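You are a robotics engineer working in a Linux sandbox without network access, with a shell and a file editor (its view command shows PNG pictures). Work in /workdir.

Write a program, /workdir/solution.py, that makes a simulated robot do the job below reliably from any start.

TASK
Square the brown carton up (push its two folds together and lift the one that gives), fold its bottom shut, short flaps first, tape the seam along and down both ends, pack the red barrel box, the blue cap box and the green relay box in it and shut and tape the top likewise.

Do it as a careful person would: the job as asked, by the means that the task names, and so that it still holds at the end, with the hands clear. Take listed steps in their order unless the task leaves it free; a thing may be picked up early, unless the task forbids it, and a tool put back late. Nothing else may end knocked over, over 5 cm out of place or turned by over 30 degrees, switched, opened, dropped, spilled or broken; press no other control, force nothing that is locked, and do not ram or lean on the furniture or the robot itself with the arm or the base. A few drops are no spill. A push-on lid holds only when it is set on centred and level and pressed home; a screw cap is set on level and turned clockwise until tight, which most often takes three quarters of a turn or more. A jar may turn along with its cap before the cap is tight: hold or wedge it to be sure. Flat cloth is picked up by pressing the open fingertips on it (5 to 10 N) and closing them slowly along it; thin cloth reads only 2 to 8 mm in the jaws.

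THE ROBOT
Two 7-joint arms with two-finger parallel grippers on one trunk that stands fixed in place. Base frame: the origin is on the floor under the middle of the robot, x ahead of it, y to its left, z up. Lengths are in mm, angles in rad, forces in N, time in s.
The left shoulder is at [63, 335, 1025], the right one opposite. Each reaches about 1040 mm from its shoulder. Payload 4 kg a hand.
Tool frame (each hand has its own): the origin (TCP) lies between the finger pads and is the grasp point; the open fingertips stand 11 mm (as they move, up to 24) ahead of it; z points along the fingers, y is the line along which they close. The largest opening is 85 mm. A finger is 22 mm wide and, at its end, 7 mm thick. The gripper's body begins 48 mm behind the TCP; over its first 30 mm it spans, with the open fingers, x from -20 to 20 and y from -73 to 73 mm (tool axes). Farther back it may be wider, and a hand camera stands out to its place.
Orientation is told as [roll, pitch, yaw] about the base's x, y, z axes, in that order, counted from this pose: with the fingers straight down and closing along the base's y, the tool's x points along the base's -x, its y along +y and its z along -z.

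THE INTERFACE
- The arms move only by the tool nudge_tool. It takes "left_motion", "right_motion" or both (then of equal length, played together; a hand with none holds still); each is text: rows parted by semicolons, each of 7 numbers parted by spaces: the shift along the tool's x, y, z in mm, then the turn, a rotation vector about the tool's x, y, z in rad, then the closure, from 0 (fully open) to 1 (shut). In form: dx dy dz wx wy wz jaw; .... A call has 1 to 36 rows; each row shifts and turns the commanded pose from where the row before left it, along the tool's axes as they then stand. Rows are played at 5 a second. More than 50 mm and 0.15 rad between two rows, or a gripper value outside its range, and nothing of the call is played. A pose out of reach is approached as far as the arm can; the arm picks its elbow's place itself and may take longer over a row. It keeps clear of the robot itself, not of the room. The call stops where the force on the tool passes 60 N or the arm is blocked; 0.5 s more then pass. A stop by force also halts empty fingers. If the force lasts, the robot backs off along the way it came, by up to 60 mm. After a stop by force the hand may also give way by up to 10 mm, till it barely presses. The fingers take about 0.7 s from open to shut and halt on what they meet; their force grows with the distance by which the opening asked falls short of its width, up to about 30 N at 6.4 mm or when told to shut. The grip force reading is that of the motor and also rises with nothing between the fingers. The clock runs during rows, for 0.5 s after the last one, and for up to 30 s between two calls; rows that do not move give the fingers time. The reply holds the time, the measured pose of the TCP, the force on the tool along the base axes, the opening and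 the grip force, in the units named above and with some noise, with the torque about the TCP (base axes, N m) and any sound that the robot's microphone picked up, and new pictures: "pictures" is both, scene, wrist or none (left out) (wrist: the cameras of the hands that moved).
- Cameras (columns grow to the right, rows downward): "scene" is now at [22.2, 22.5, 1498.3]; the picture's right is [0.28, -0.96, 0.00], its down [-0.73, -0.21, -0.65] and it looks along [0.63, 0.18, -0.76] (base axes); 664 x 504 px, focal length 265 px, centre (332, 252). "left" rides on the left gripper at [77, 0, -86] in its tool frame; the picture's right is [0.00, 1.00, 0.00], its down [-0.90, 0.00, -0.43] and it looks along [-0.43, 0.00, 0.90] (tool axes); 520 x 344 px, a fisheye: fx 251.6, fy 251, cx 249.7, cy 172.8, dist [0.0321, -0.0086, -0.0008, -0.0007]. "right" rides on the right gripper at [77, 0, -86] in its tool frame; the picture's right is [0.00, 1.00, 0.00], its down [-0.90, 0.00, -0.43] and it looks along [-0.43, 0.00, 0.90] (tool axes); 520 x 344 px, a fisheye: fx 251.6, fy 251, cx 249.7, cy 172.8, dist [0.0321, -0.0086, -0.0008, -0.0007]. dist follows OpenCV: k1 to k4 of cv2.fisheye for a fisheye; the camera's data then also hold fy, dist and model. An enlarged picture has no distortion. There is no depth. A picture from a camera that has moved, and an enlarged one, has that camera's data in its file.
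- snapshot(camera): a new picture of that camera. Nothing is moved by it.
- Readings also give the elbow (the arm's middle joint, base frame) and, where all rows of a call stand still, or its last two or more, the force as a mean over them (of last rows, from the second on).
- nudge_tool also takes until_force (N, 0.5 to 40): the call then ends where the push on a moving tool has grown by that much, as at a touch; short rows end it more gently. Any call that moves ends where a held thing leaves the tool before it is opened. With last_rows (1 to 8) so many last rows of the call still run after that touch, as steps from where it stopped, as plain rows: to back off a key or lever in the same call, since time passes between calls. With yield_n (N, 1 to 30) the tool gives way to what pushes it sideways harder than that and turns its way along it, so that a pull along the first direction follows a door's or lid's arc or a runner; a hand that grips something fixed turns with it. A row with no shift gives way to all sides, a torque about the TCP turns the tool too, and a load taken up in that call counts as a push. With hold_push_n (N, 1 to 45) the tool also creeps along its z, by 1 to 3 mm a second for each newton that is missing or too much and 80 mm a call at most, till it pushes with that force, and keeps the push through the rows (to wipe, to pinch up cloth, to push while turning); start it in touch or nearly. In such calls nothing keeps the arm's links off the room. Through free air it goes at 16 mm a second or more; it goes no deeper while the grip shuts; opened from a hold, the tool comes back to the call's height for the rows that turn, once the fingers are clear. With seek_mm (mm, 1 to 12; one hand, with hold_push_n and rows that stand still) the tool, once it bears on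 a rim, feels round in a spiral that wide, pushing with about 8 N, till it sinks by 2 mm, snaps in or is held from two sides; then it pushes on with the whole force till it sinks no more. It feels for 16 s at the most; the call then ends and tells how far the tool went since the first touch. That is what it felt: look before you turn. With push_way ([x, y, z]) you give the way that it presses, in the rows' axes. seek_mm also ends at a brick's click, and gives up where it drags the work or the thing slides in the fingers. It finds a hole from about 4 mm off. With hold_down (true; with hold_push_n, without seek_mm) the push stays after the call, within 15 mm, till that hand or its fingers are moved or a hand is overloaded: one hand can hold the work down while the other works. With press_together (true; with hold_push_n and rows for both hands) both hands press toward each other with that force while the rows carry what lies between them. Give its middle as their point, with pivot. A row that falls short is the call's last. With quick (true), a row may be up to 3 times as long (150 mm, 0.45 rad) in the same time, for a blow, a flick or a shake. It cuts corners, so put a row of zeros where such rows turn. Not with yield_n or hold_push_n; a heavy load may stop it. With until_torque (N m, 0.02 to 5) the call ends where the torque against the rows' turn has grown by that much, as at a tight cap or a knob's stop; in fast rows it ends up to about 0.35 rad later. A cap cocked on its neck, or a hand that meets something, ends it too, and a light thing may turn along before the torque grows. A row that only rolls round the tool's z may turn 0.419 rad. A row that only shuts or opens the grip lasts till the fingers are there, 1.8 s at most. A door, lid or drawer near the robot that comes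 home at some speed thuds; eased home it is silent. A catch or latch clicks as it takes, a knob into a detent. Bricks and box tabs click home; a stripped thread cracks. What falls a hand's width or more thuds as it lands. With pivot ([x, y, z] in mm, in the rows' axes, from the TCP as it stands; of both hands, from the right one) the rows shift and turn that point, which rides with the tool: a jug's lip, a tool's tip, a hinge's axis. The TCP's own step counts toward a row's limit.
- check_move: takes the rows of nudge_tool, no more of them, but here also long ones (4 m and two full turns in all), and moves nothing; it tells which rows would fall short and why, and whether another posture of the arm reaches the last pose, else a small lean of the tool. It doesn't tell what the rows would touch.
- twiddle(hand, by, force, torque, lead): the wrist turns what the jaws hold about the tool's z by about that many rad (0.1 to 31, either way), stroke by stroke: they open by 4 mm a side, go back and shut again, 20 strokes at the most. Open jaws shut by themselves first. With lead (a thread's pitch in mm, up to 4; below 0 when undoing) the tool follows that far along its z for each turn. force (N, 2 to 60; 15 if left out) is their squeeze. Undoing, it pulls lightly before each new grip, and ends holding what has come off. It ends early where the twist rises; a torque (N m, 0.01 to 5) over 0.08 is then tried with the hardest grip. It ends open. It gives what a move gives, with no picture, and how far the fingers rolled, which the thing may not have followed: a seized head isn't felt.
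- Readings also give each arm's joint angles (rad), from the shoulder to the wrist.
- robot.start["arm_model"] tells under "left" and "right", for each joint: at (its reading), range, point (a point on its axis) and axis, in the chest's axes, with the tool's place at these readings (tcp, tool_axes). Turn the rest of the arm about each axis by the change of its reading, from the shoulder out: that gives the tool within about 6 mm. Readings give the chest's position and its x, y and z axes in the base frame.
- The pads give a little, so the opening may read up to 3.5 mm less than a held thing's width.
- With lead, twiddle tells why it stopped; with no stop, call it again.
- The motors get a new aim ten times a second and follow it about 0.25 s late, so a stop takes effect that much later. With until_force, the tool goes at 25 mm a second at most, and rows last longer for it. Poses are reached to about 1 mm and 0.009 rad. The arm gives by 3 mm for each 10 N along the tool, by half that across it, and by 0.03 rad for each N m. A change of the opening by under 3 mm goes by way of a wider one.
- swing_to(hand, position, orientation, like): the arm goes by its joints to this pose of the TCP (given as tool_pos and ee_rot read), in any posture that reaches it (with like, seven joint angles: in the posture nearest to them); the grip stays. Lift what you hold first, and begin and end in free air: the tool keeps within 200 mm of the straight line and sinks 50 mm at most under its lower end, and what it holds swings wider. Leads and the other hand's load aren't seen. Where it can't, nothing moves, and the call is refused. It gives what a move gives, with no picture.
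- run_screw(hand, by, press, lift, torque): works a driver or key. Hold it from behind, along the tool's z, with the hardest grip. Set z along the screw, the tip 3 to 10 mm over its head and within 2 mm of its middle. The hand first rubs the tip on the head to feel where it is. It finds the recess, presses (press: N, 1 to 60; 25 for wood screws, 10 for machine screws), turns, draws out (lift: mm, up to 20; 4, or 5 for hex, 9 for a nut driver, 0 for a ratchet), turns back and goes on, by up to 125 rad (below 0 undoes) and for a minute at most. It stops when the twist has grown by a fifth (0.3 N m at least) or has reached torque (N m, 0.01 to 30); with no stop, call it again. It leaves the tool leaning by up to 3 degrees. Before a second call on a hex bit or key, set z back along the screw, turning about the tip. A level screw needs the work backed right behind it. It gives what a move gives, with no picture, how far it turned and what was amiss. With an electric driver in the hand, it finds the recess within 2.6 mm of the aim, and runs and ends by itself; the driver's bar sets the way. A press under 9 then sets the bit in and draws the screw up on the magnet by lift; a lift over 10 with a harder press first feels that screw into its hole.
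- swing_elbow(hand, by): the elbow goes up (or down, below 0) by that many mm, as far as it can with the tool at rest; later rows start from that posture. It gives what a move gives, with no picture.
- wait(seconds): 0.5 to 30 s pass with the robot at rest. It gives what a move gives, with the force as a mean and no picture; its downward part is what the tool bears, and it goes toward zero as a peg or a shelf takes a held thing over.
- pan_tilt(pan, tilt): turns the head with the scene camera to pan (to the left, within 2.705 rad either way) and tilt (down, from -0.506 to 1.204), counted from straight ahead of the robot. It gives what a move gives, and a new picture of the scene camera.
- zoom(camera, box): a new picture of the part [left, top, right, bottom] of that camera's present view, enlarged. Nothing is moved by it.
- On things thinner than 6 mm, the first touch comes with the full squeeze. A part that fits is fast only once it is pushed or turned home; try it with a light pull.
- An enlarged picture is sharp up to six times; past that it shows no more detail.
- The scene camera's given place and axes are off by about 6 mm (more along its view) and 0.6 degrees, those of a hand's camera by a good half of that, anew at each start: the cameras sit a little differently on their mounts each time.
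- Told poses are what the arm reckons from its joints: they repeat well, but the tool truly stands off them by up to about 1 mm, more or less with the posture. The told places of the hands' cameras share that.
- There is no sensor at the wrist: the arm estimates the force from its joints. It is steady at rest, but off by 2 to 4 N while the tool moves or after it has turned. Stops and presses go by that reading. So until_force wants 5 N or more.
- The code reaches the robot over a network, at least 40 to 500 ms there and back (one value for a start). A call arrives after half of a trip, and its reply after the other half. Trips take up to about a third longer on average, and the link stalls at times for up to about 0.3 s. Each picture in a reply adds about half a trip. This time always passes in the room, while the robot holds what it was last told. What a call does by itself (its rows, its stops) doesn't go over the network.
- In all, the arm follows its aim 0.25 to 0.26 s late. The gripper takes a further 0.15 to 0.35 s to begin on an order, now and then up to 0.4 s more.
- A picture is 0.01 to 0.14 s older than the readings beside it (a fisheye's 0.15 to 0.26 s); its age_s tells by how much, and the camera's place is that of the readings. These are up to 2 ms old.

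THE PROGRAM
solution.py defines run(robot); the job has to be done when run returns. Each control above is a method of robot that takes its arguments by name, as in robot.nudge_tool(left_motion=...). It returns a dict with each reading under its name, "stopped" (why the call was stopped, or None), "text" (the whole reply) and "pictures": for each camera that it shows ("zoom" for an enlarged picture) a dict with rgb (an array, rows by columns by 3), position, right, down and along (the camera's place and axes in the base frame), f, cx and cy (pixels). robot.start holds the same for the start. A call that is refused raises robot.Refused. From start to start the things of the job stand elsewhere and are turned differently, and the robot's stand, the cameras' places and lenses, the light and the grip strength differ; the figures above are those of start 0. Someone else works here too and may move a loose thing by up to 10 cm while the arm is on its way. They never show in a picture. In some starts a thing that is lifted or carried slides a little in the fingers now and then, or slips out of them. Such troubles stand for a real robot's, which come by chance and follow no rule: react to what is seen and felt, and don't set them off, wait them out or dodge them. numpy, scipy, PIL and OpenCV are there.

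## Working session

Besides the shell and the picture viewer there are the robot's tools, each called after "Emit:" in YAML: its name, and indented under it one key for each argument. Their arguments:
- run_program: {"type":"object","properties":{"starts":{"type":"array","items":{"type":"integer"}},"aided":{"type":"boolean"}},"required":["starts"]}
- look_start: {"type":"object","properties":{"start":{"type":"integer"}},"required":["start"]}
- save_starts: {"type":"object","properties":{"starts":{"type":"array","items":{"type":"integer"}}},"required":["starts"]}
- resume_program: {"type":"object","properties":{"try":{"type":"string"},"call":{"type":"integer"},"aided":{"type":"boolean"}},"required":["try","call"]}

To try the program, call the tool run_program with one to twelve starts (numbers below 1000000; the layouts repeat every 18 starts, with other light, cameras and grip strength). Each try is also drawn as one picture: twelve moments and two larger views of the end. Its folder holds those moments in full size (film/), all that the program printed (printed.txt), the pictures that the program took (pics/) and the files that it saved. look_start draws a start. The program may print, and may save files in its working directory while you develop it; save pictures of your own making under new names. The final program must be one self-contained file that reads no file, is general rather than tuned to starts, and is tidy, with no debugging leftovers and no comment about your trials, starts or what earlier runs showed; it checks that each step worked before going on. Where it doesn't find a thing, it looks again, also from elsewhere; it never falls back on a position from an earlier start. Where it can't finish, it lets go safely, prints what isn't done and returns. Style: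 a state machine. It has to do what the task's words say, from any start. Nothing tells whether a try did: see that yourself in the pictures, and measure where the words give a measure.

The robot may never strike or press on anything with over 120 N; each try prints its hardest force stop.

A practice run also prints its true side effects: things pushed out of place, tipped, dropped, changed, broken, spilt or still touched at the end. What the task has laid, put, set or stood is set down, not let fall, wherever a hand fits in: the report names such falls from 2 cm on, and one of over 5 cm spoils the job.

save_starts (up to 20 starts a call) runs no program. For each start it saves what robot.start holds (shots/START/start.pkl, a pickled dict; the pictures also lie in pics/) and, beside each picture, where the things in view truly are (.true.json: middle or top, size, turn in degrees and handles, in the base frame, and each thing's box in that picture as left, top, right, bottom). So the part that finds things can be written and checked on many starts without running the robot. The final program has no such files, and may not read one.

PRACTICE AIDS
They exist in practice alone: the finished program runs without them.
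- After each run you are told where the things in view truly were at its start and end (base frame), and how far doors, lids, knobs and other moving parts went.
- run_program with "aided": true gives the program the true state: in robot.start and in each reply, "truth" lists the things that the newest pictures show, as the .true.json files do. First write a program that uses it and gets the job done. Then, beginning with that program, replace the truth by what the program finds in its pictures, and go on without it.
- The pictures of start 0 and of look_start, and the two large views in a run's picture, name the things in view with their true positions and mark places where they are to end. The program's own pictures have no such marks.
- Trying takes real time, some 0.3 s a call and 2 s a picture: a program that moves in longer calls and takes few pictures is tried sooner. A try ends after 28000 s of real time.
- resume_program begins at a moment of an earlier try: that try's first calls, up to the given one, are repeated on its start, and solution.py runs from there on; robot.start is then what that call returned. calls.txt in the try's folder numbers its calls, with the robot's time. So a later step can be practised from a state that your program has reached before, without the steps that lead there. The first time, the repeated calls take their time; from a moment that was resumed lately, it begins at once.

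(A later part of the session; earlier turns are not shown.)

View /workdir/pics/legs.png

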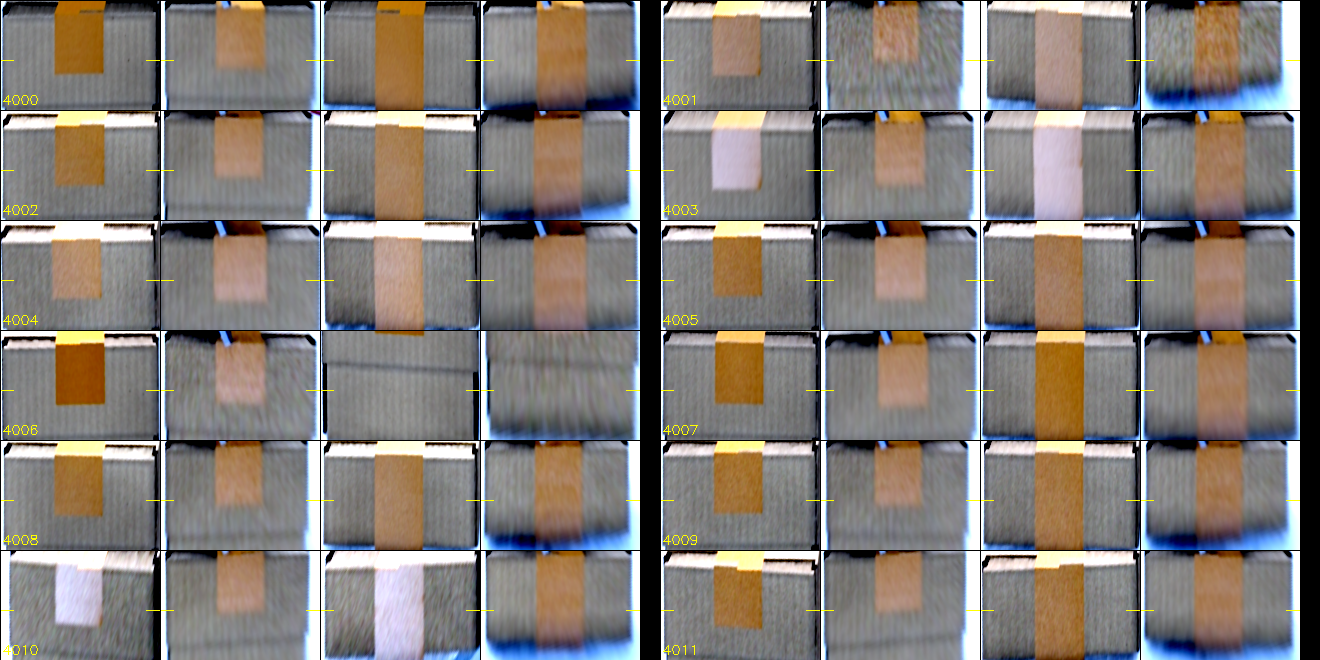

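View /workdir/pics/m.png

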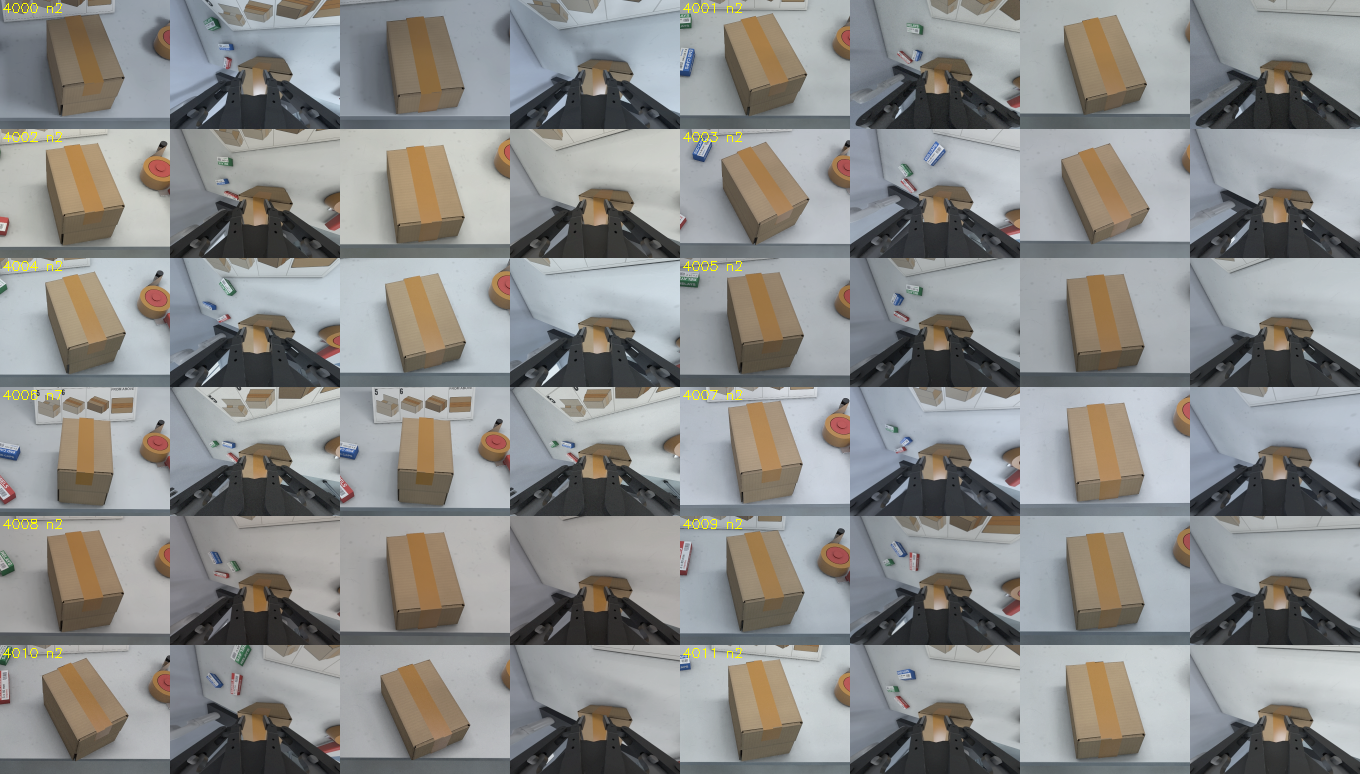

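Emit:
run_program:
  starts: [4012,4013,4014,4015,4016,4017,4018,4019,4020,4021,4022,4024]

```text
start 4012: the program ran to its end; ended at 1701 s after 719 calls; force stops 0; side effects: none; picture: runs/094_start4012/film.png
truly, at the start (base frame, mm): brown carton middle [531.0, 34.0, 742.0], turned -111.0 degrees; red barrel box middle [466.0, 266.0, 755.0], turned 100.0 degrees; brown carton inside top [492.0, 49.0, 818.0], turned -111.0 degrees; blue cap box middle [579.0, 229.0, 758.0], turned -95.0 degrees; green relay box middle [692.0, 207.0, 756.0], turned -34.0 degrees; brown carton back top flap middle [558.0, -137.0, 751.0], turned to 0.0 degrees (shut 90.0, open 0.0); brown carton back wall middle [478.0, -106.0, 751.0], turned to 178.0 degrees (shut 90.0, open 0.0); brown carton back bottom flap middle [397.0, -75.0, 751.0], turned to 0.0 degrees (shut 90.0, open 0.0); brown carton front top flap middle [612.0, 3.0, 742.0], turned to 0.0 degrees (shut 90.0, open 0.0); brown carton left top flap middle [621.0, 37.0, 748.0], turned to 0.0 degrees (shut 90.0, open 0.0); brown carton left wall middle [544.0, 67.0, 748.0], turned to 2.0 degrees (shut 90.0, open 0.0); brown carton front bottom flap middle [451.0, 65.0, 742.0], turned to 0.0 degrees (shut 90.0, open 0.0); brown carton left bottom flap middle [467.0, 97.0, 748.0], turned to 0.0 degrees (shut 90.0, open 0.0); leaflet middle [862.0, -48.0, 873.0], turned -87.0 degrees; red tape gun middle [559.0, -431.0, 769.0], turned 10.0 degrees
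truly, at the end (base frame, mm): brown carton middle [459.0, -9.0, 790.0], turned 7.0 degrees; red barrel box middle [392.0, -92.0, 762.0], turned -81.0 degrees; brown carton inside top [468.0, -85.0, 748.0], turned 7.0 degrees; blue cap box middle [550.0, -74.0, 765.0], turned 96.0 degrees; green relay box middle [470.0, -87.0, 760.0], turned -83.0 degrees; brown carton back top flap middle [477.0, -123.0, 838.0], turned to 90.2 degrees (shut 90.0, open 0.0); brown carton back wall middle [481.0, -161.0, 790.0], turned to 91.8 degrees (shut 90.0, open 0.0); red tape gun middle [557.0, -430.0, 769.0], turned 10.0 degrees; brown carton left top flap middle [397.0, -92.0, 834.0], turned to 90.0 degrees (shut 90.0, open 0.0); brown carton right top flap middle [543.0, -77.0, 834.0], turned to 90.0 degrees (shut 90.0, open 0.0); brown carton front top flap middle [463.0, -47.0, 838.0], turned to 90.3 degrees (shut 90.0, open 0.0); brown carton left wall middle [359.0, -98.0, 790.0], turned to 88.2 degrees (shut 90.0, open 0.0); brown carton back bottom flap middle [477.0, -123.0, 742.0], turned to 90.0 degrees (shut 90.0, open 0.0); brown carton left bottom flap middle [397.0, -92.0, 745.0], turned to 89.7 degrees (shut 90.0, open 0.0); brown carton right wall middle [581.0, -72.0, 790.0], turned to 88.2 degrees (shut 90.0, open 0.0)
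truly, parts that move: brown carton back top flap turns from 90 (shut) to 0 (open) degrees: 0 at the start, -1.5 to 90.3 on the way, 90.2 at the end; brown carton back wall turns from 90 (shut) to 0 (open) degrees: 178 at the start, 45 to 178 on the way, 91.8 at the end; brown carton back bottom flap turns from 90 (shut) to 0 (open) degrees: 0 at the start, -0.2 to 90.3 on the way, 90 at the end; brown carton front top flap turns from 90 (shut) to 0 (open) degrees: 0 at the start, -1.9 to 90.3 on the way, 90.3 at the end; brown carton left top flap turns from 90 (shut) to 0 (open) degrees: 0 at the start, 0 to 126.1 on the way, 90 at the end; brown carton left wall turns from 90 (shut) to 0 (open) degrees: 2 at the start, 2 to 135 on the way, 88.2 at the end; brown carton front bottom flap turns from 90 (shut) to 0 (open) degrees: 0 at the start, 0 to 90.4 on the way, 90.1 at the end; brown carton left bottom flap turns from 90 (shut) to 0 (open) degrees: 0 at the start, -0.2 to 151.1 on the way, 89.7 at the end
take_gun: the load slipped out of the right hand
flip_gun: the load slipped out of the right hand
fetch_gun: stopped in row 2 (right hand): the force on the tool changed by as much as was asked; the commanded pose now lies on the row's line, as far along as the tool got
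inspect_tape: the bottom is not wholly taped
pack_box: the load slipped out of the left hand
tape: the load slipped out of the right hand
inspect_tape: the top is not wholly taped
lay_gun_down: the load slipped out of the right hand

start 4013: the program ran to its end; ended at 1183 s after 487 calls; force stops 0; side effects: none; picture: runs/094_start4013/film.png
truly, at the start (base frame, mm): brown carton middle [586.0, -57.0, 742.0], turned -106.0 degrees; red barrel box middle [476.0, 281.0, 755.0], turned 37.0 degrees; brown carton inside top [545.0, -46.0, 818.0], turned -106.0 degrees; blue cap box middle [609.0, 271.0, 758.0], turned 152.0 degrees; green relay box middle [622.0, 111.0, 756.0], turned 76.0 degrees; brown carton back bottom flap middle [462.0, -179.0, 751.0], turned to 0.0 degrees (shut 90.0, open 0.0); brown carton left bottom flap middle [516.0, -2.0, 748.0], turned to 0.0 degrees (shut 90.0, open 0.0); brown carton back wall middle [545.0, -202.0, 751.0], turned to 178.0 degrees (shut 90.0, open 0.0); brown carton front bottom flap middle [502.0, -34.0, 742.0], turned to 0.0 degrees (shut 90.0, open 0.0); brown carton left wall middle [595.0, -24.0, 748.0], turned to 2.0 degrees (shut 90.0, open 0.0); brown carton back top flap middle [629.0, -225.0, 751.0], turned to 0.0 degrees (shut 90.0, open 0.0); brown carton left top flap middle [674.0, -46.0, 748.0], turned to 0.0 degrees (shut 90.0, open 0.0); brown carton front top flap middle [669.0, -81.0, 742.0], turned to 0.0 degrees (shut 90.0, open 0.0); red tape gun middle [559.0, -431.0, 769.0], turned 10.0 degrees
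truly, at the end (base frame, mm): brown carton middle [464.0, -9.0, 790.0], turned 7.0 degrees; red barrel box middle [396.0, -94.0, 762.0], turned -81.0 degrees; brown carton inside top [474.0, -85.0, 748.0], turned 7.0 degrees; blue cap box middle [553.0, -73.0, 765.0], turned 97.0 degrees; green relay box middle [475.0, -86.0, 760.0], turned -82.0 degrees; brown carton back top flap middle [478.0, -124.0, 838.0], turned to 90.2 degrees (shut 90.0, open 0.0); brown carton back wall middle [483.0, -161.0, 790.0], turned to 90.0 degrees (shut 90.0, open 0.0); brown carton left top flap middle [400.0, -94.0, 834.0], turned to 90.0 degrees (shut 90.0, open 0.0); red tape gun middle [562.0, -431.0, 769.0], turned 9.0 degrees; brown carton right top flap middle [547.0, -76.0, 834.0], turned to 90.0 degrees (shut 90.0, open 0.0); brown carton front top flap middle [469.0, -47.0, 838.0], turned to 90.3 degrees (shut 90.0, open 0.0); brown carton left wall middle [363.0, -99.0, 790.0], turned to 90.0 degrees (shut 90.0, open 0.0); brown carton back bottom flap middle [478.0, -124.0, 742.0], turned to 90.0 degrees (shut 90.0, open 0.0); brown carton left bottom flap middle [400.0, -94.0, 745.0], turned to 89.7 degrees (shut 90.0, open 0.0); brown carton right wall middle [585.0, -72.0, 790.0], turned to 90.0 degrees (shut 90.0, open 0.0)
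truly, parts that move: brown carton back bottom flap turns from 90 (shut) to 0 (open) degrees: 0 at the start, -0.2 to 90.4 on the way, 90 at the end; brown carton left bottom flap turns from 90 (shut) to 0 (open) degrees: 0 at the start, -0.2 to 148.9 on the way, 89.7 at the end; brown carton back wall turns from 90 (shut) to 0 (open) degrees: 178 at the start, 45 to 178 on the way, 90 at the end; brown carton front bottom flap turns from 90 (shut) to 0 (open) degrees: 0 at the start, 0 to 90.4 on the way, 90 at the end; brown carton left wall turns from 90 (shut) to 0 (open) degrees: 2 at the start, 2 to 135 on the way, 90 at the end; brown carton back top flap turns from 90 (shut) to 0 (open) degrees: 0 at the start, -1.5 to 90.3 on the way, 90.2 at the end; brown carton left top flap turns from 90 (shut) to 0 (open) degrees: 0 at the start, 0 to 127.1 on the way, 90 at the end; brown carton front top flap turns from 90 (shut) to 0 (open) degrees: 0 at the start, -2.6 to 90.3 on the way, 90.3 at the end

start 4014: the program ran to its end; ended at 1303 s after 493 calls; force stops 0; side effects: none; picture: runs/094_start4014/film.png
truly, at the start (base frame, mm): red barrel box middle [557.0, 268.0, 755.0], turned 126.0 degrees; brown carton inside top [553.0, 85.0, 818.0], turned -90.0 degrees; blue cap box middle [609.0, 408.0, 758.0], turned -42.0 degrees; green relay box middle [746.0, 320.0, 756.0], turned -67.0 degrees; brown carton back bottom flap middle [509.0, -65.0, 751.0], turned to 0.0 degrees (shut 90.0, open 0.0); brown carton front bottom flap middle [509.0, 85.0, 742.0], turned to 0.0 degrees (shut 90.0, open 0.0); brown carton left bottom flap middle [513.0, 120.0, 748.0], turned to 0.0 degrees (shut 90.0, open 0.0); brown carton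 back wall middle [595.0, -65.0, 751.0], turned to 178.0 degrees (shut 90.0, open 0.0); brown carton left wall middle [595.0, 120.0, 748.0], turned to 2.0 degrees (shut 90.0, open 0.0); brown carton back top flap middle [681.0, -65.0, 751.0], turned to 0.0 degrees (shut 90.0, open 0.0); brown carton left top flap middle [677.0, 120.0, 748.0], turned to 0.0 degrees (shut 90.0, open 0.0); brown carton front top flap middle [681.0, 85.0, 742.0], turned to 0.0 degrees (shut 90.0, open 0.0)
truly, at the end (base frame, mm): brown carton middle [521.0, 33.0, 790.0], turned -2.0 degrees; red barrel box middle [443.0, -38.0, 762.0], turned -90.0 degrees; brown carton inside top [518.0, -43.0, 748.0], turned -2.0 degrees; blue cap box middle [602.0, -43.0, 765.0], turned -92.0 degrees; green relay box middle [521.0, -43.0, 760.0], turned 89.0 degrees; brown carton back top flap middle [524.0, -82.0, 838.0], turned to 90.2 degrees (shut 90.0, open 0.0); red tape gun middle [611.0, -332.0, 769.0], turned 10.0 degrees; brown carton back wall middle [523.0, -120.0, 790.0], turned to 92.6 degrees (shut 90.0, open 0.0); brown carton left top flap middle [448.0, -40.0, 834.0], turned to 90.0 degrees (shut 90.0, open 0.0); brown carton right top flap middle [595.0, -47.0, 834.0], turned to 90.0 degrees (shut 90.0, open 0.0); brown carton left wall middle [410.0, -40.0, 790.0], turned to 87.4 degrees (shut 90.0, open 0.0); wide-bore barrel middle [600.0, -560.0, 752.0], turned -90.0 degrees; brown carton front top flap middle [520.0, -5.0, 838.0], turned to 90.3 degrees (shut 90.0, open 0.0); brown carton back bottom flap middle [524.0, -82.0, 742.0], turned to 90.0 degrees (shut 90.0, open 0.0)
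truly, parts that move: brown carton back bottom flap turns from 90 (shut) to 0 (open) degrees: 0 at the start, -0.3 to 90.4 on the way, 90 at the end; brown carton front bottom flap turns from 90 (shut) to 0 (open) degrees: 0 at the start, -0.2 to 90.3 on the way, 90 at the end; brown carton left bottom flap turns from 90 (shut) to 0 (open) degrees: 0 at the start, -0.3 to 145.1 on the way, 89.7 at the end; brown carton back wall turns from 90 (shut) to 0 (open) degrees: 178 at the start, 45 to 178 on the way, 92.6 at the end; brown carton left wall turns from 90 (shut) to 0 (open) degrees: 2 at the start, 2 to 135 on the way, 87.4 at the end; brown carton back top flap turns from 90 (shut) to 0 (open) degrees: 0 at the start, -1.4 to 90.3 on the way, 90.2 at the end; brown carton left top flap turns from 90 (shut) to 0 (open) degrees: 0 at the start, 0 to 125.8 on the way, 90 at the end; brown carton front top flap turns from 90 (shut) to 0 (open) degrees: 0 at the start, -1.7 to 90.3 on the way, 90.3 at the end
take_box: the blue box has moved

start 4015: the program ran to its end; ended at 1432 s after 594 calls; force stops 0; side effects: none; picture: runs/094_start4015/film.png
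truly, at the start (base frame, mm): brown carton middle [529.0, 109.0, 742.0], turned -77.0 degrees; red barrel box middle [394.0, 294.0, 755.0], turned 75.0 degrees; brown carton inside top [488.0, 100.0, 818.0], turned -77.0 degrees; blue cap box middle [565.0, 398.0, 758.0], turned -170.0 degrees; green relay box middle [695.0, 322.0, 756.0], turned 142.0 degrees; brown carton back bottom flap middle [478.0, -56.0, 751.0], turned to 0.0 degrees (shut 90.0, open 0.0); brown carton front bottom flap middle [445.0, 90.0, 742.0], turned to 0.0 degrees (shut 90.0, open 0.0); brown carton left bottom flap middle [441.0, 125.0, 748.0], turned to 0.0 degrees (shut 90.0, open 0.0); brown carton back wall middle [562.0, -37.0, 751.0], turned to 178.0 degrees (shut 90.0, open 0.0); brown carton left wall middle [521.0, 143.0, 748.0], turned to 2.0 degrees (shut 90.0, open 0.0); brown carton left top flap middle [602.0, 161.0, 748.0], turned to 0.0 degrees (shut 90.0, open 0.0); brown carton back top flap middle [647.0, -18.0, 751.0], turned to 0.0 degrees (shut 90.0, open 0.0); brown carton front top flap middle [613.0, 128.0, 742.0], turned to 0.0 degrees (shut 90.0, open 0.0)
truly, at the end (base frame, mm): brown carton middle [408.0, -10.0, 790.0], turned 14.0 degrees; red barrel box middle [352.0, -101.0, 762.0], turned -75.0 degrees; brown carton inside top [426.0, -85.0, 748.0], turned 14.0 degrees; blue cap box middle [506.0, -63.0, 765.0], turned 102.0 degrees; green relay box middle [429.0, -83.0, 760.0], turned 104.0 degrees; red tape gun middle [513.0, -380.0, 769.0], turned 10.0 degrees; brown carton back top flap middle [441.0, -121.0, 838.0], turned to 90.2 degrees (shut 90.0, open 0.0); brown carton back wall middle [450.0, -158.0, 790.0], turned to 92.5 degrees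 (shut 90.0, open 0.0); brown carton left top flap middle [357.0, -100.0, 834.0], turned to 90.0 degrees (shut 90.0, open 0.0); brown carton right top flap middle [501.0, -68.0, 834.0], turned to 90.0 degrees (shut 90.0, open 0.0); brown carton front top flap middle [417.0, -47.0, 838.0], turned to 90.3 degrees (shut 90.0, open 0.0); brown carton left wall middle [321.0, -110.0, 790.0], turned to 87.5 degrees (shut 90.0, open 0.0); brown carton back bottom flap middle [441.0, -121.0, 742.0], turned to 90.1 degrees (shut 90.0, open 0.0); brown carton left bottom flap middle [357.0, -100.0, 745.0], turned to 89.8 degrees (shut 90.0, open 0.0); brown carton right wall middle [538.0, -58.0, 790.0], turned to 87.5 degrees (shut 90.0, open 0.0); wide-bore barrel middle [500.0, -610.0, 752.0], turned -90.0 degrees
truly, parts that move: brown carton back bottom flap turns from 90 (shut) to 0 (open) degrees: 0 at the start, -0.1 to 90.3 on the way, 90.1 at the end; brown carton front bottom flap turns from 90 (shut) to 0 (open) degrees: 0 at the start, 0 to 90.4 on the way, 90.1 at the end; brown carton left bottom flap turns from 90 (shut) to 0 (open) degrees: 0 at the start, -0.3 to 148 on the way, 89.8 at the end; brown carton back wall turns from 90 (shut) to 0 (open) degrees: 178 at the start, 45 to 178 on the way, 92.5 at the end; brown carton left wall turns from 90 (shut) to 0 (open) degrees: 2 at the start, 2 to 135 on the way, 87.5 at the end; brown carton left top flap turns from 90 (shut) to 0 (open) degrees: 0 at the start, 0 to 126.5 on the way, 90 at the end; brown carton back top flap turns from 90 (shut) to 0 (open) degrees: 0 at the start, -1.3 to 90.3 on the way, 90.2 at the end; brown carton front top flap turns from 90 (shut) to 0 (open) degrees: 0 at the start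, -2.4 to 90.5 on the way, 90.3 at the end
pack_box: the load slipped out of the left hand
take_box: the green box has moved
inspect_tape: the top is not wholly taped

start 4016: the program ran to its end; ended at 1135 s after 480 calls; force stops 0; side effects: none; picture: runs/094_start4016/film.png
truly, at the start (base frame, mm): brown carton middle [609.0, 67.0, 742.0], turned -91.0 degrees; red barrel box middle [492.0, 369.0, 755.0], turned 170.0 degrees; brown carton inside top [566.0, 67.0, 818.0], turned -91.0 degrees; blue cap box middle [788.0, 323.0, 758.0], turned -32.0 degrees; green relay box middle [647.0, 330.0, 756.0], turned 145.0 degrees; brown carton back bottom flap middle [521.0, -83.0, 751.0], turned to 0.0 degrees (shut 90.0, open 0.0); brown carton back wall middle [607.0, -83.0, 751.0], turned to 178.0 degrees (shut 90.0, open 0.0); brown carton back top flap middle [694.0, -84.0, 751.0], turned to 0.0 degrees (shut 90.0, open 0.0); brown carton front bottom flap middle [522.0, 67.0, 742.0], turned to 0.0 degrees (shut 90.0, open 0.0); brown carton left bottom flap middle [526.0, 102.0, 748.0], turned to 0.0 degrees (shut 90.0, open 0.0); brown carton left wall middle [609.0, 102.0, 748.0], turned to 2.0 degrees (shut 90.0, open 0.0); brown carton front top flap middle [695.0, 66.0, 742.0], turned to 0.0 degrees (shut 90.0, open 0.0); red tape gun middle [609.0, -331.0, 769.0], turned 10.0 degrees; brown carton left top flap middle [691.0, 101.0, 748.0], turned to 0.0 degrees (shut 90.0, open 0.0); leaflet middle [919.0, 10.0, 873.0], turned -90.0 degrees
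truly, at the end (base frame, mm): brown carton middle [525.0, 34.0, 790.0], turned -1.0 degrees; red barrel box middle [447.0, -45.0, 762.0], turned 91.0 degrees; brown carton inside top [523.0, -43.0, 748.0], turned -1.0 degrees; blue cap box middle [605.0, -49.0, 765.0], turned -95.0 degrees; green relay box middle [526.0, -48.0, 760.0], turned 89.0 degrees; brown carton back top flap middle [527.0, -82.0, 838.0], turned to 90.2 degrees (shut 90.0, open 0.0); red tape gun middle [611.0, -332.0, 769.0], turned 10.0 degrees; brown carton back wall middle [526.0, -120.0, 790.0], turned to 91.9 degrees (shut 90.0, open 0.0); brown carton left top flap middle [452.0, -40.0, 834.0], turned to 90.0 degrees (shut 90.0, open 0.0); brown carton left wall middle [413.0, -40.0, 790.0], turned to 88.1 degrees (shut 90.0, open 0.0); brown carton right top flap middle [599.0, -46.0, 834.0], turned to 90.0 degrees (shut 90.0, open 0.0); wide-bore barrel middle [600.0, -560.0, 752.0], turned -90.0 degrees; brown carton front top flap middle [524.0, -4.0, 838.0], turned to 90.3 degrees (shut 90.0, open 0.0)
truly, parts that move: brown carton back bottom flap turns from 90 (shut) to 0 (open) degrees: 0 at the start, -0.3 to 90.5 on the way, 90 at the end; brown carton back wall turns from 90 (shut) to 0 (open) degrees: 178 at the start, 45.3 to 178 on the way, 91.9 at the end; brown carton back top flap turns from 90 (shut) to 0 (open) degrees: 0 at the start, -1.5 to 90.3 on the way, 90.2 at the end; brown carton front bottom flap turns from 90 (shut) to 0 (open) degrees: 0 at the start, -0.1 to 90.4 on the way, 90 at the end; brown carton left bottom flap turns from 90 (shut) to 0 (open) degrees: 0 at the start, -0.5 to 143.4 on the way, 89.7 at the end; brown carton left wall turns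 from 90 (shut) to 0 (open) degrees: 2 at the start, 2 to 134.7 on the way, 88.1 at the end; brown carton front top flap turns from 90 (shut) to 0 (open) degrees: 0 at the start, -2.1 to 90.3 on the way, 90.3 at the end; brown carton left top flap turns from 90 (shut) to 0 (open) degrees: 0 at the start, 0 to 126.7 on the way, 90 at the end

start 4017: the program ran to its end; ended at 1126 s after 492 calls; force stops 0; side effects: none; picture: runs/094_start4017/film.png
truly, at the start (base frame, mm): brown carton middle [538.0, 5.0, 742.0], turned -93.0 degrees; red barrel box middle [413.0, 304.0, 755.0], turned -98.0 degrees; brown carton inside top [496.0, 7.0, 818.0], turned -93.0 degrees; blue cap box middle [616.0, 315.0, 758.0], turned 71.0 degrees; green relay box middle [580.0, 183.0, 756.0], turned -177.0 degrees; brown carton back wall middle [530.0, -145.0, 751.0], turned to 178.0 degrees (shut 90.0, open 0.0); brown carton back bottom flap middle [444.0, -141.0, 751.0], turned to 0.0 degrees (shut 90.0, open 0.0); brown carton back top flap middle [617.0, -149.0, 751.0], turned to 0.0 degrees (shut 90.0, open 0.0); brown carton front bottom flap middle [452.0, 9.0, 742.0], turned to 0.0 degrees (shut 90.0, open 0.0); brown carton left wall middle [540.0, 40.0, 748.0], turned to 2.0 degrees (shut 90.0, open 0.0); brown carton front top flap middle [624.0, 1.0, 742.0], turned to 0.0 degrees (shut 90.0, open 0.0); brown carton left bottom flap middle [457.0, 44.0, 748.0], turned to 0.0 degrees (shut 90.0, open 0.0); brown carton left top flap middle [622.0, 36.0, 748.0], turned to 0.0 degrees (shut 90.0, open 0.0); red tape gun middle [559.0, -431.0, 769.0], turned 10.0 degrees; leaflet middle [857.0, -103.0, 873.0], turned -84.0 degrees
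truly, at the end (base frame, mm): brown carton middle [468.0, -8.0, 790.0], turned 7.0 degrees; red barrel box middle [398.0, -91.0, 762.0], turned 98.0 degrees; brown carton inside top [476.0, -85.0, 748.0], turned 7.0 degrees; blue cap box middle [555.0, -74.0, 765.0], turned -84.0 degrees; green relay box middle [476.0, -84.0, 760.0], turned 97.0 degrees; brown carton back top flap middle [479.0, -123.0, 838.0], turned to 90.2 degrees (shut 90.0, open 0.0); brown carton back wall middle [483.0, -161.0, 790.0], turned to 89.2 degrees (shut 90.0, open 0.0); brown carton left top flap middle [402.0, -94.0, 834.0], turned to 90.0 degrees (shut 90.0, open 0.0); red tape gun middle [563.0, -431.0, 769.0], turned 10.0 degrees; brown carton right top flap middle [549.0, -76.0, 834.0], turned to 90.0 degrees (shut 90.0, open 0.0); brown carton front top flap middle [472.0, -46.0, 838.0], turned to 90.3 degrees (shut 90.0, open 0.0); brown carton left wall middle [364.0, -98.0, 790.0], turned to 90.8 degrees (shut 90.0, open 0.0); brown carton back bottom flap middle [479.0, -123.0, 742.0], turned to 90.0 degrees (shut 90.0, open 0.0); brown carton left bottom flap middle [402.0, -94.0, 745.0], turned to 89.7 degrees (shut 90.0, open 0.0); brown carton right wall middle [587.0, -72.0, 790.0], turned to 90.8 degrees (shut 90.0, open 0.0)
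truly, parts that move: brown carton back wall turns from 90 (shut) to 0 (open) degrees: 178 at the start, 45 to 178 on the way, 89.2 at the end; brown carton back bottom flap turns from 90 (shut) to 0 (open) degrees: 0 at the start, -0.1 to 90.4 on the way, 90 at the end; brown carton back top flap turns from 90 (shut) to 0 (open) degrees: 0 at the start, -1.1 to 90.3 on the way, 90.2 at the end; brown carton front bottom flap turns from 90 (shut) to 0 (open) degrees: 0 at the start, -0.4 to 90.4 on the way, 90 at the end; brown carton left wall turns from 90 (shut) to 0 (open) degrees: 2 at the start, 2 to 135 on the way, 90.8 at the end; brown carton front top flap turns from 90 (shut) to 0 (open) degrees: 0 at the start, -1.5 to 90.3 on the way, 90.3 at the end; brown carton left bottom flap turns from 90 (shut) to 0 (open) degrees: 0 at the start, 0 to 148.1 on the way, 89.7 at the end; brown carton left top flap turns from 90 (shut) to 0 (open) degrees: 0 at the start, 0 to 126.4 on the way, 90 at the end

start 4018: the program ran to its end; ended at 1417 s after 501 calls; force stops 0; side effects: none; picture: runs/094_start4018/film.png
truly, at the start (base frame, mm): brown carton middle [535.0, 34.0, 742.0], turned -113.0 degrees; red barrel box middle [441.0, 229.0, 755.0], turned 166.0 degrees; brown carton inside top [496.0, 50.0, 818.0], turned -113.0 degrees; blue cap box middle [605.0, 215.0, 758.0], turned 99.0 degrees; green relay box middle [744.0, 297.0, 756.0], turned -71.0 degrees; brown carton back top flap middle [556.0, -138.0, 751.0], turned to 0.0 degrees (shut 90.0, open 0.0); brown carton back wall middle [477.0, -104.0, 751.0], turned to 178.0 degrees (shut 90.0, open 0.0); brown carton back bottom flap middle [397.0, -71.0, 751.0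], turned to 0.0 degrees (shut 90.0, open 0.0); brown carton front top flap middle [615.0, 0.0, 742.0], turned to 0.0 degrees (shut 90.0, open 0.0); brown carton left top flap middle [625.0, 34.0, 748.0], turned to 0.0 degrees (shut 90.0, open 0.0); brown carton left wall middle [549.0, 66.0, 748.0], turned to 2.0 degrees (shut 90.0, open 0.0); brown carton front bottom flap middle [456.0, 67.0, 742.0], turned to 0.0 degrees (shut 90.0, open 0.0); brown carton left bottom flap middle [473.0, 98.0, 748.0], turned to 0.0 degrees (shut 90.0, open 0.0); leaflet middle [840.0, -30.0, 873.0], turned -83.0 degrees; red tape gun middle [559.0, -431.0, 769.0], turned 10.0 degrees
truly, at the end (base frame, mm): brown carton middle [466.0, -7.0, 790.0], turned 6.0 degrees; red barrel box middle [396.0, -90.0, 762.0], turned 98.0 degrees; brown carton inside top [474.0, -83.0, 748.0], turned 6.0 degrees; blue cap box middle [552.0, -71.0, 765.0], turned -84.0 degrees; green relay box middle [474.0, -82.0, 760.0], turned 97.0 degrees; brown carton back top flap middle [479.0, -122.0, 838.0], turned to 90.2 degrees (shut 90.0, open 0.0); brown carton back wall middle [483.0, -160.0, 790.0], turned to 90.0 degrees (shut 90.0, open 0.0); red tape gun middle [563.0, -431.0, 769.0], turned 10.0 degrees; brown carton left top flap middle [401.0, -92.0, 834.0], turned to 90.0 degrees (shut 90.0, open 0.0); brown carton right top flap middle [548.0, -75.0, 834.0], turned to 90.0 degrees (shut 90.0, open 0.0); brown carton front top flap middle [470.0, -45.0, 838.0], turned to 90.3 degrees (shut 90.0, open 0.0); brown carton left wall middle [363.0, -96.0, 790.0], turned to 90.0 degrees (shut 90.0, open 0.0); brown carton back bottom flap middle [479.0, -122.0, 742.0], turned to 90.0 degrees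 (shut 90.0, open 0.0); brown carton left bottom flap middle [401.0, -92.0, 745.0], turned to 89.7 degrees (shut 90.0, open 0.0); brown carton right wall middle [586.0, -71.0, 790.0], turned to 90.0 degrees (shut 90.0, open 0.0)
truly, parts that move: brown carton back top flap turns from 90 (shut) to 0 (open) degrees: 0 at the start, -0.9 to 90.3 on the way, 90.2 at the end; brown carton back wall turns from 90 (shut) to 0 (open) degrees: 178 at the start, 45 to 178 on the way, 90 at the end; brown carton back bottom flap turns from 90 (shut) to 0 (open) degrees: 0 at the start, -0.2 to 90.4 on the way, 90 at the end; brown carton front top flap turns from 90 (shut) to 0 (open) degrees: 0 at the start, -2.1 to 90.3 on the way, 90.3 at the end; brown carton left top flap turns from 90 (shut) to 0 (open) degrees: 0 at the start, 0 to 126.8 on the way, 90 at the end; brown carton left wall turns from 90 (shut) to 0 (open) degrees: 2 at the start, 2 to 135 on the way, 90 at the end; brown carton front bottom flap turns from 90 (shut) to 0 (open) degrees: 0 at the start, 0 to 90.4 on the way, 90 at the end; brown carton left bottom flap turns from 90 (shut) to 0 (open) degrees: 0 at the start, 0 to 147.4 on the way, 89.7 at the end
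pack_box: the load slipped out of the left hand

start 4019: the program ran to its end; ended at 1170 s after 503 calls; force stops 0; side effects: none; picture: runs/094_start4019/film.png
truly, at the start (base frame, mm): brown carton middle [495.0, -15.0, 742.0], turned -90.0 degrees; red barrel box middle [408.0, 259.0, 755.0], turned 60.0 degrees; brown carton inside top [453.0, -15.0, 818.0], turned -90.0 degrees; blue cap box middle [473.0, 152.0, 758.0], turned 174.0 degrees; green relay box middle [650.0, 190.0, 756.0], turned -86.0 degrees; brown carton back bottom flap middle [409.0, -165.0, 751.0], turned to 0.0 degrees (shut 90.0, open 0.0); brown carton back wall middle [495.0, -165.0, 751.0], turned to 178.0 degrees (shut 90.0, open 0.0); brown carton front bottom flap middle [409.0, -15.0, 742.0], turned to 0.0 degrees (shut 90.0, open 0.0); brown carton back top flap middle [581.0, -165.0, 751.0], turned to 0.0 degrees (shut 90.0, open 0.0); brown carton left bottom flap middle [413.0, 20.0, 748.0], turned to 0.0 degrees (shut 90.0, open 0.0); brown carton left wall middle [495.0, 20.0, 748.0], turned to 2.0 degrees (shut 90.0, open 0.0); brown carton front top flap middle [581.0, -15.0, 742.0], turned to 0.0 degrees (shut 90.0, open 0.0); brown carton left top flap middle [577.0, 20.0, 748.0], turned to 0.0 degrees (shut 90.0, open 0.0); red tape gun middle [509.0, -431.0, 769.0], turned 10.0 degrees; leaflet middle [819.0, -90.0, 873.0], turned -90.0 degrees
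truly, at the end (base frame, mm): brown carton middle [404.0, -14.0, 790.0], turned 14.0 degrees; red barrel box middle [348.0, -106.0, 762.0], turned -74.0 degrees; brown carton inside top [423.0, -88.0, 748.0], turned 14.0 degrees; blue cap box middle [501.0, -67.0, 765.0], turned 103.0 degrees; green relay box middle [424.0, -86.0, 760.0], turned 105.0 degrees; brown carton back top flap middle [434.0, -125.0, 838.0], turned to 90.2 degrees (shut 90.0, open 0.0); red tape gun middle [511.0, -429.0, 769.0], turned 10.0 degrees; brown carton back wall middle [443.0, -162.0, 790.0], turned to 90.4 degrees (shut 90.0, open 0.0); brown carton left top flap middle [352.0, -106.0, 834.0], turned to 90.0 degrees (shut 90.0, open 0.0); brown carton right top flap middle [495.0, -70.0, 834.0], turned to 90.0 degrees (shut 90.0, open 0.0); brown carton front top flap middle [414.0, -51.0, 838.0], turned to 90.3 degrees (shut 90.0, open 0.0); brown carton left wall middle [315.0, -116.0, 790.0], turned to 89.6 degrees (shut 90.0, open 0.0); brown carton back bottom flap middle [434.0, -125.0, 742.0], turned to 90.1 degrees (shut 90.0, open 0.0); brown carton left bottom flap middle [352.0, -106.0, 745.0], turned to 89.8 degrees (shut 90.0, open 0.0); brown carton right wall middle [532.0, -61.0, 790.0], turned to 89.6 degrees (shut 90.0, open 0.0)
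truly, parts that move: brown carton back bottom flap turns from 90 (shut) to 0 (open) degrees: 0 at the start, -0.1 to 90.4 on the way, 90.1 at the end; brown carton back wall turns from 90 (shut) to 0 (open) degrees: 178 at the start, 45 to 178 on the way, 90.4 at the end; brown carton front bottom flap turns from 90 (shut) to 0 (open) degrees: 0 at the start, 0 to 90.5 on the way, 90.1 at the end; brown carton back top flap turns from 90 (shut) to 0 (open) degrees: 0 at the start, -1.4 to 90.3 on the way, 90.2 at the end; brown carton left bottom flap turns from 90 (shut) to 0 (open) degrees: 0 at the start, 0 to 140.9 on the way, 89.8 at the end; brown carton left wall turns from 90 (shut) to 0 (open) degrees: 2 at the start, 2 to 135 on the way, 89.6 at the end; brown carton front top flap turns from 90 (shut) to 0 (open) degrees: 0 at the start, -1.6 to 90.3 on the way, 90.3 at the end; brown carton left top flap turns from 90 (shut) to 0 (open) degrees: 0 at the start, 0 to 126.2 on the way, 90 at the end

start 4020: the program ran to its end; ended at 1487 s after 581 calls; force stops 0; side effects: none; picture: runs/094_start4020/film.png
truly, at the start (base frame, mm): brown carton middle [587.0, 12.0, 742.0], turned -73.0 degrees; red barrel box middle [417.0, 188.0, 755.0], turned -97.0 degrees; brown carton inside top [547.0, -1.0, 818.0], turned -73.0 degrees; blue cap box middle [542.0, 264.0, 758.0], turned 111.0 degrees; green relay box middle [701.0, 217.0, 756.0], turned 92.0 degrees; brown carton back bottom flap middle [549.0, -157.0, 751.0], turned to 0.0 degrees (shut 90.0, open 0.0); brown carton back wall middle [632.0, -131.0, 751.0], turned to 178.0 degrees (shut 90.0, open 0.0); brown carton front bottom flap middle [504.0, -14.0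, 742.0], turned to 0.0 degrees (shut 90.0, open 0.0); brown carton left bottom flap middle [498.0, 21.0, 748.0], turned to 0.0 degrees (shut 90.0, open 0.0); brown carton left wall middle [576.0, 45.0, 748.0], turned to 2.0 degrees (shut 90.0, open 0.0); brown carton back top flap middle [714.0, -106.0, 751.0], turned to 0.0 degrees (shut 90.0, open 0.0); brown carton front top flap middle [669.0, 38.0, 742.0], turned to 0.0 degrees (shut 90.0, open 0.0); brown carton left top flap middle [655.0, 70.0, 748.0], turned to 0.0 degrees (shut 90.0, open 0.0); red tape gun middle [559.0, -381.0, 769.0], turned 10.0 degrees; leaflet middle [880.0, -8.0, 873.0], turned -82.0 degrees
truly, at the end (base frame, mm): brown carton middle [465.0, -8.0, 790.0], turned 6.0 degrees; red barrel box middle [396.0, -92.0, 762.0], turned 98.0 degrees; brown carton inside top [474.0, -84.0, 748.0], turned 6.0 degrees; blue cap box middle [552.0, -72.0, 765.0], turned -84.0 degrees; green relay box middle [474.0, -84.0, 760.0], turned -83.0 degrees; brown carton back top flap middle [478.0, -123.0, 838.0], turned to 90.2 degrees (shut 90.0, open 0.0); red tape gun middle [561.0, -381.0, 769.0], turned 10.0 degrees; brown carton back wall middle [483.0, -161.0, 790.0], turned to 90.1 degrees (shut 90.0, open 0.0); brown carton left top flap middle [401.0, -93.0, 834.0], turned to 90.0 degrees (shut 90.0, open 0.0); brown carton right top flap middle [547.0, -76.0, 834.0], turned to 90.0 degrees (shut 90.0, open 0.0); brown carton front top flap middle [470.0, -46.0, 838.0], turned to 90.3 degrees (shut 90.0, open 0.0); brown carton left wall middle [363.0, -97.0, 790.0], turned to 89.9 degrees (shut 90.0, open 0.0); brown carton back bottom flap middle [478.0, -123.0, 742.0], turned to 90.0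 degrees (shut 90.0, open 0.0); brown carton left bottom flap middle [401.0, -93.0, 745.0], turned to 89.7 degrees (shut 90.0, open 0.0); brown carton right wall middle [585.0, -72.0, 790.0], turned to 89.9 degrees (shut 90.0, open 0.0); wide-bore barrel middle [550.0, -610.0, 752.0], turned -90.0 degrees
truly, parts that move: brown carton back bottom flap turns from 90 (shut) to 0 (open) degrees: 0 at the start, 0 to 90.4 on the way, 90 at the end; brown carton back wall turns from 90 (shut) to 0 (open) degrees: 178 at the start, 45 to 178 on the way, 90.1 at the end; brown carton front bottom flap turns from 90 (shut) to 0 (open) degrees: 0 at the start, -0.4 to 90.4 on the way, 90 at the end; brown carton left bottom flap turns from 90 (shut) to 0 (open) degrees: 0 at the start, -0.5 to 149.9 on the way, 89.7 at the end; brown carton left wall turns from 90 (shut) to 0 (open) degrees: 2 at the start, 2 to 135 on the way, 89.9 at the end; brown carton back top flap turns from 90 (shut) to 0 (open) degrees: 0 at the start, -0.8 to 90.3 on the way, 90.2 at the end; brown carton front top flap turns from 90 (shut) to 0 (open) degrees: 0 at the start, -2.3 to 90.3 on the way, 90.3 at the end; brown carton left top flap turns from 90 (shut) to 0 (open) degrees: 0 at the start, 0 to 126.3 on the way, 90 at the end
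tape: the load slipped out of the right hand
inspect_tape: the bottom is not wholly taped

start 4021: the program ran to its end; ended at 1242 s after 529 calls; force stops 0; side effects: none; picture: runs/094_start4021/film.png
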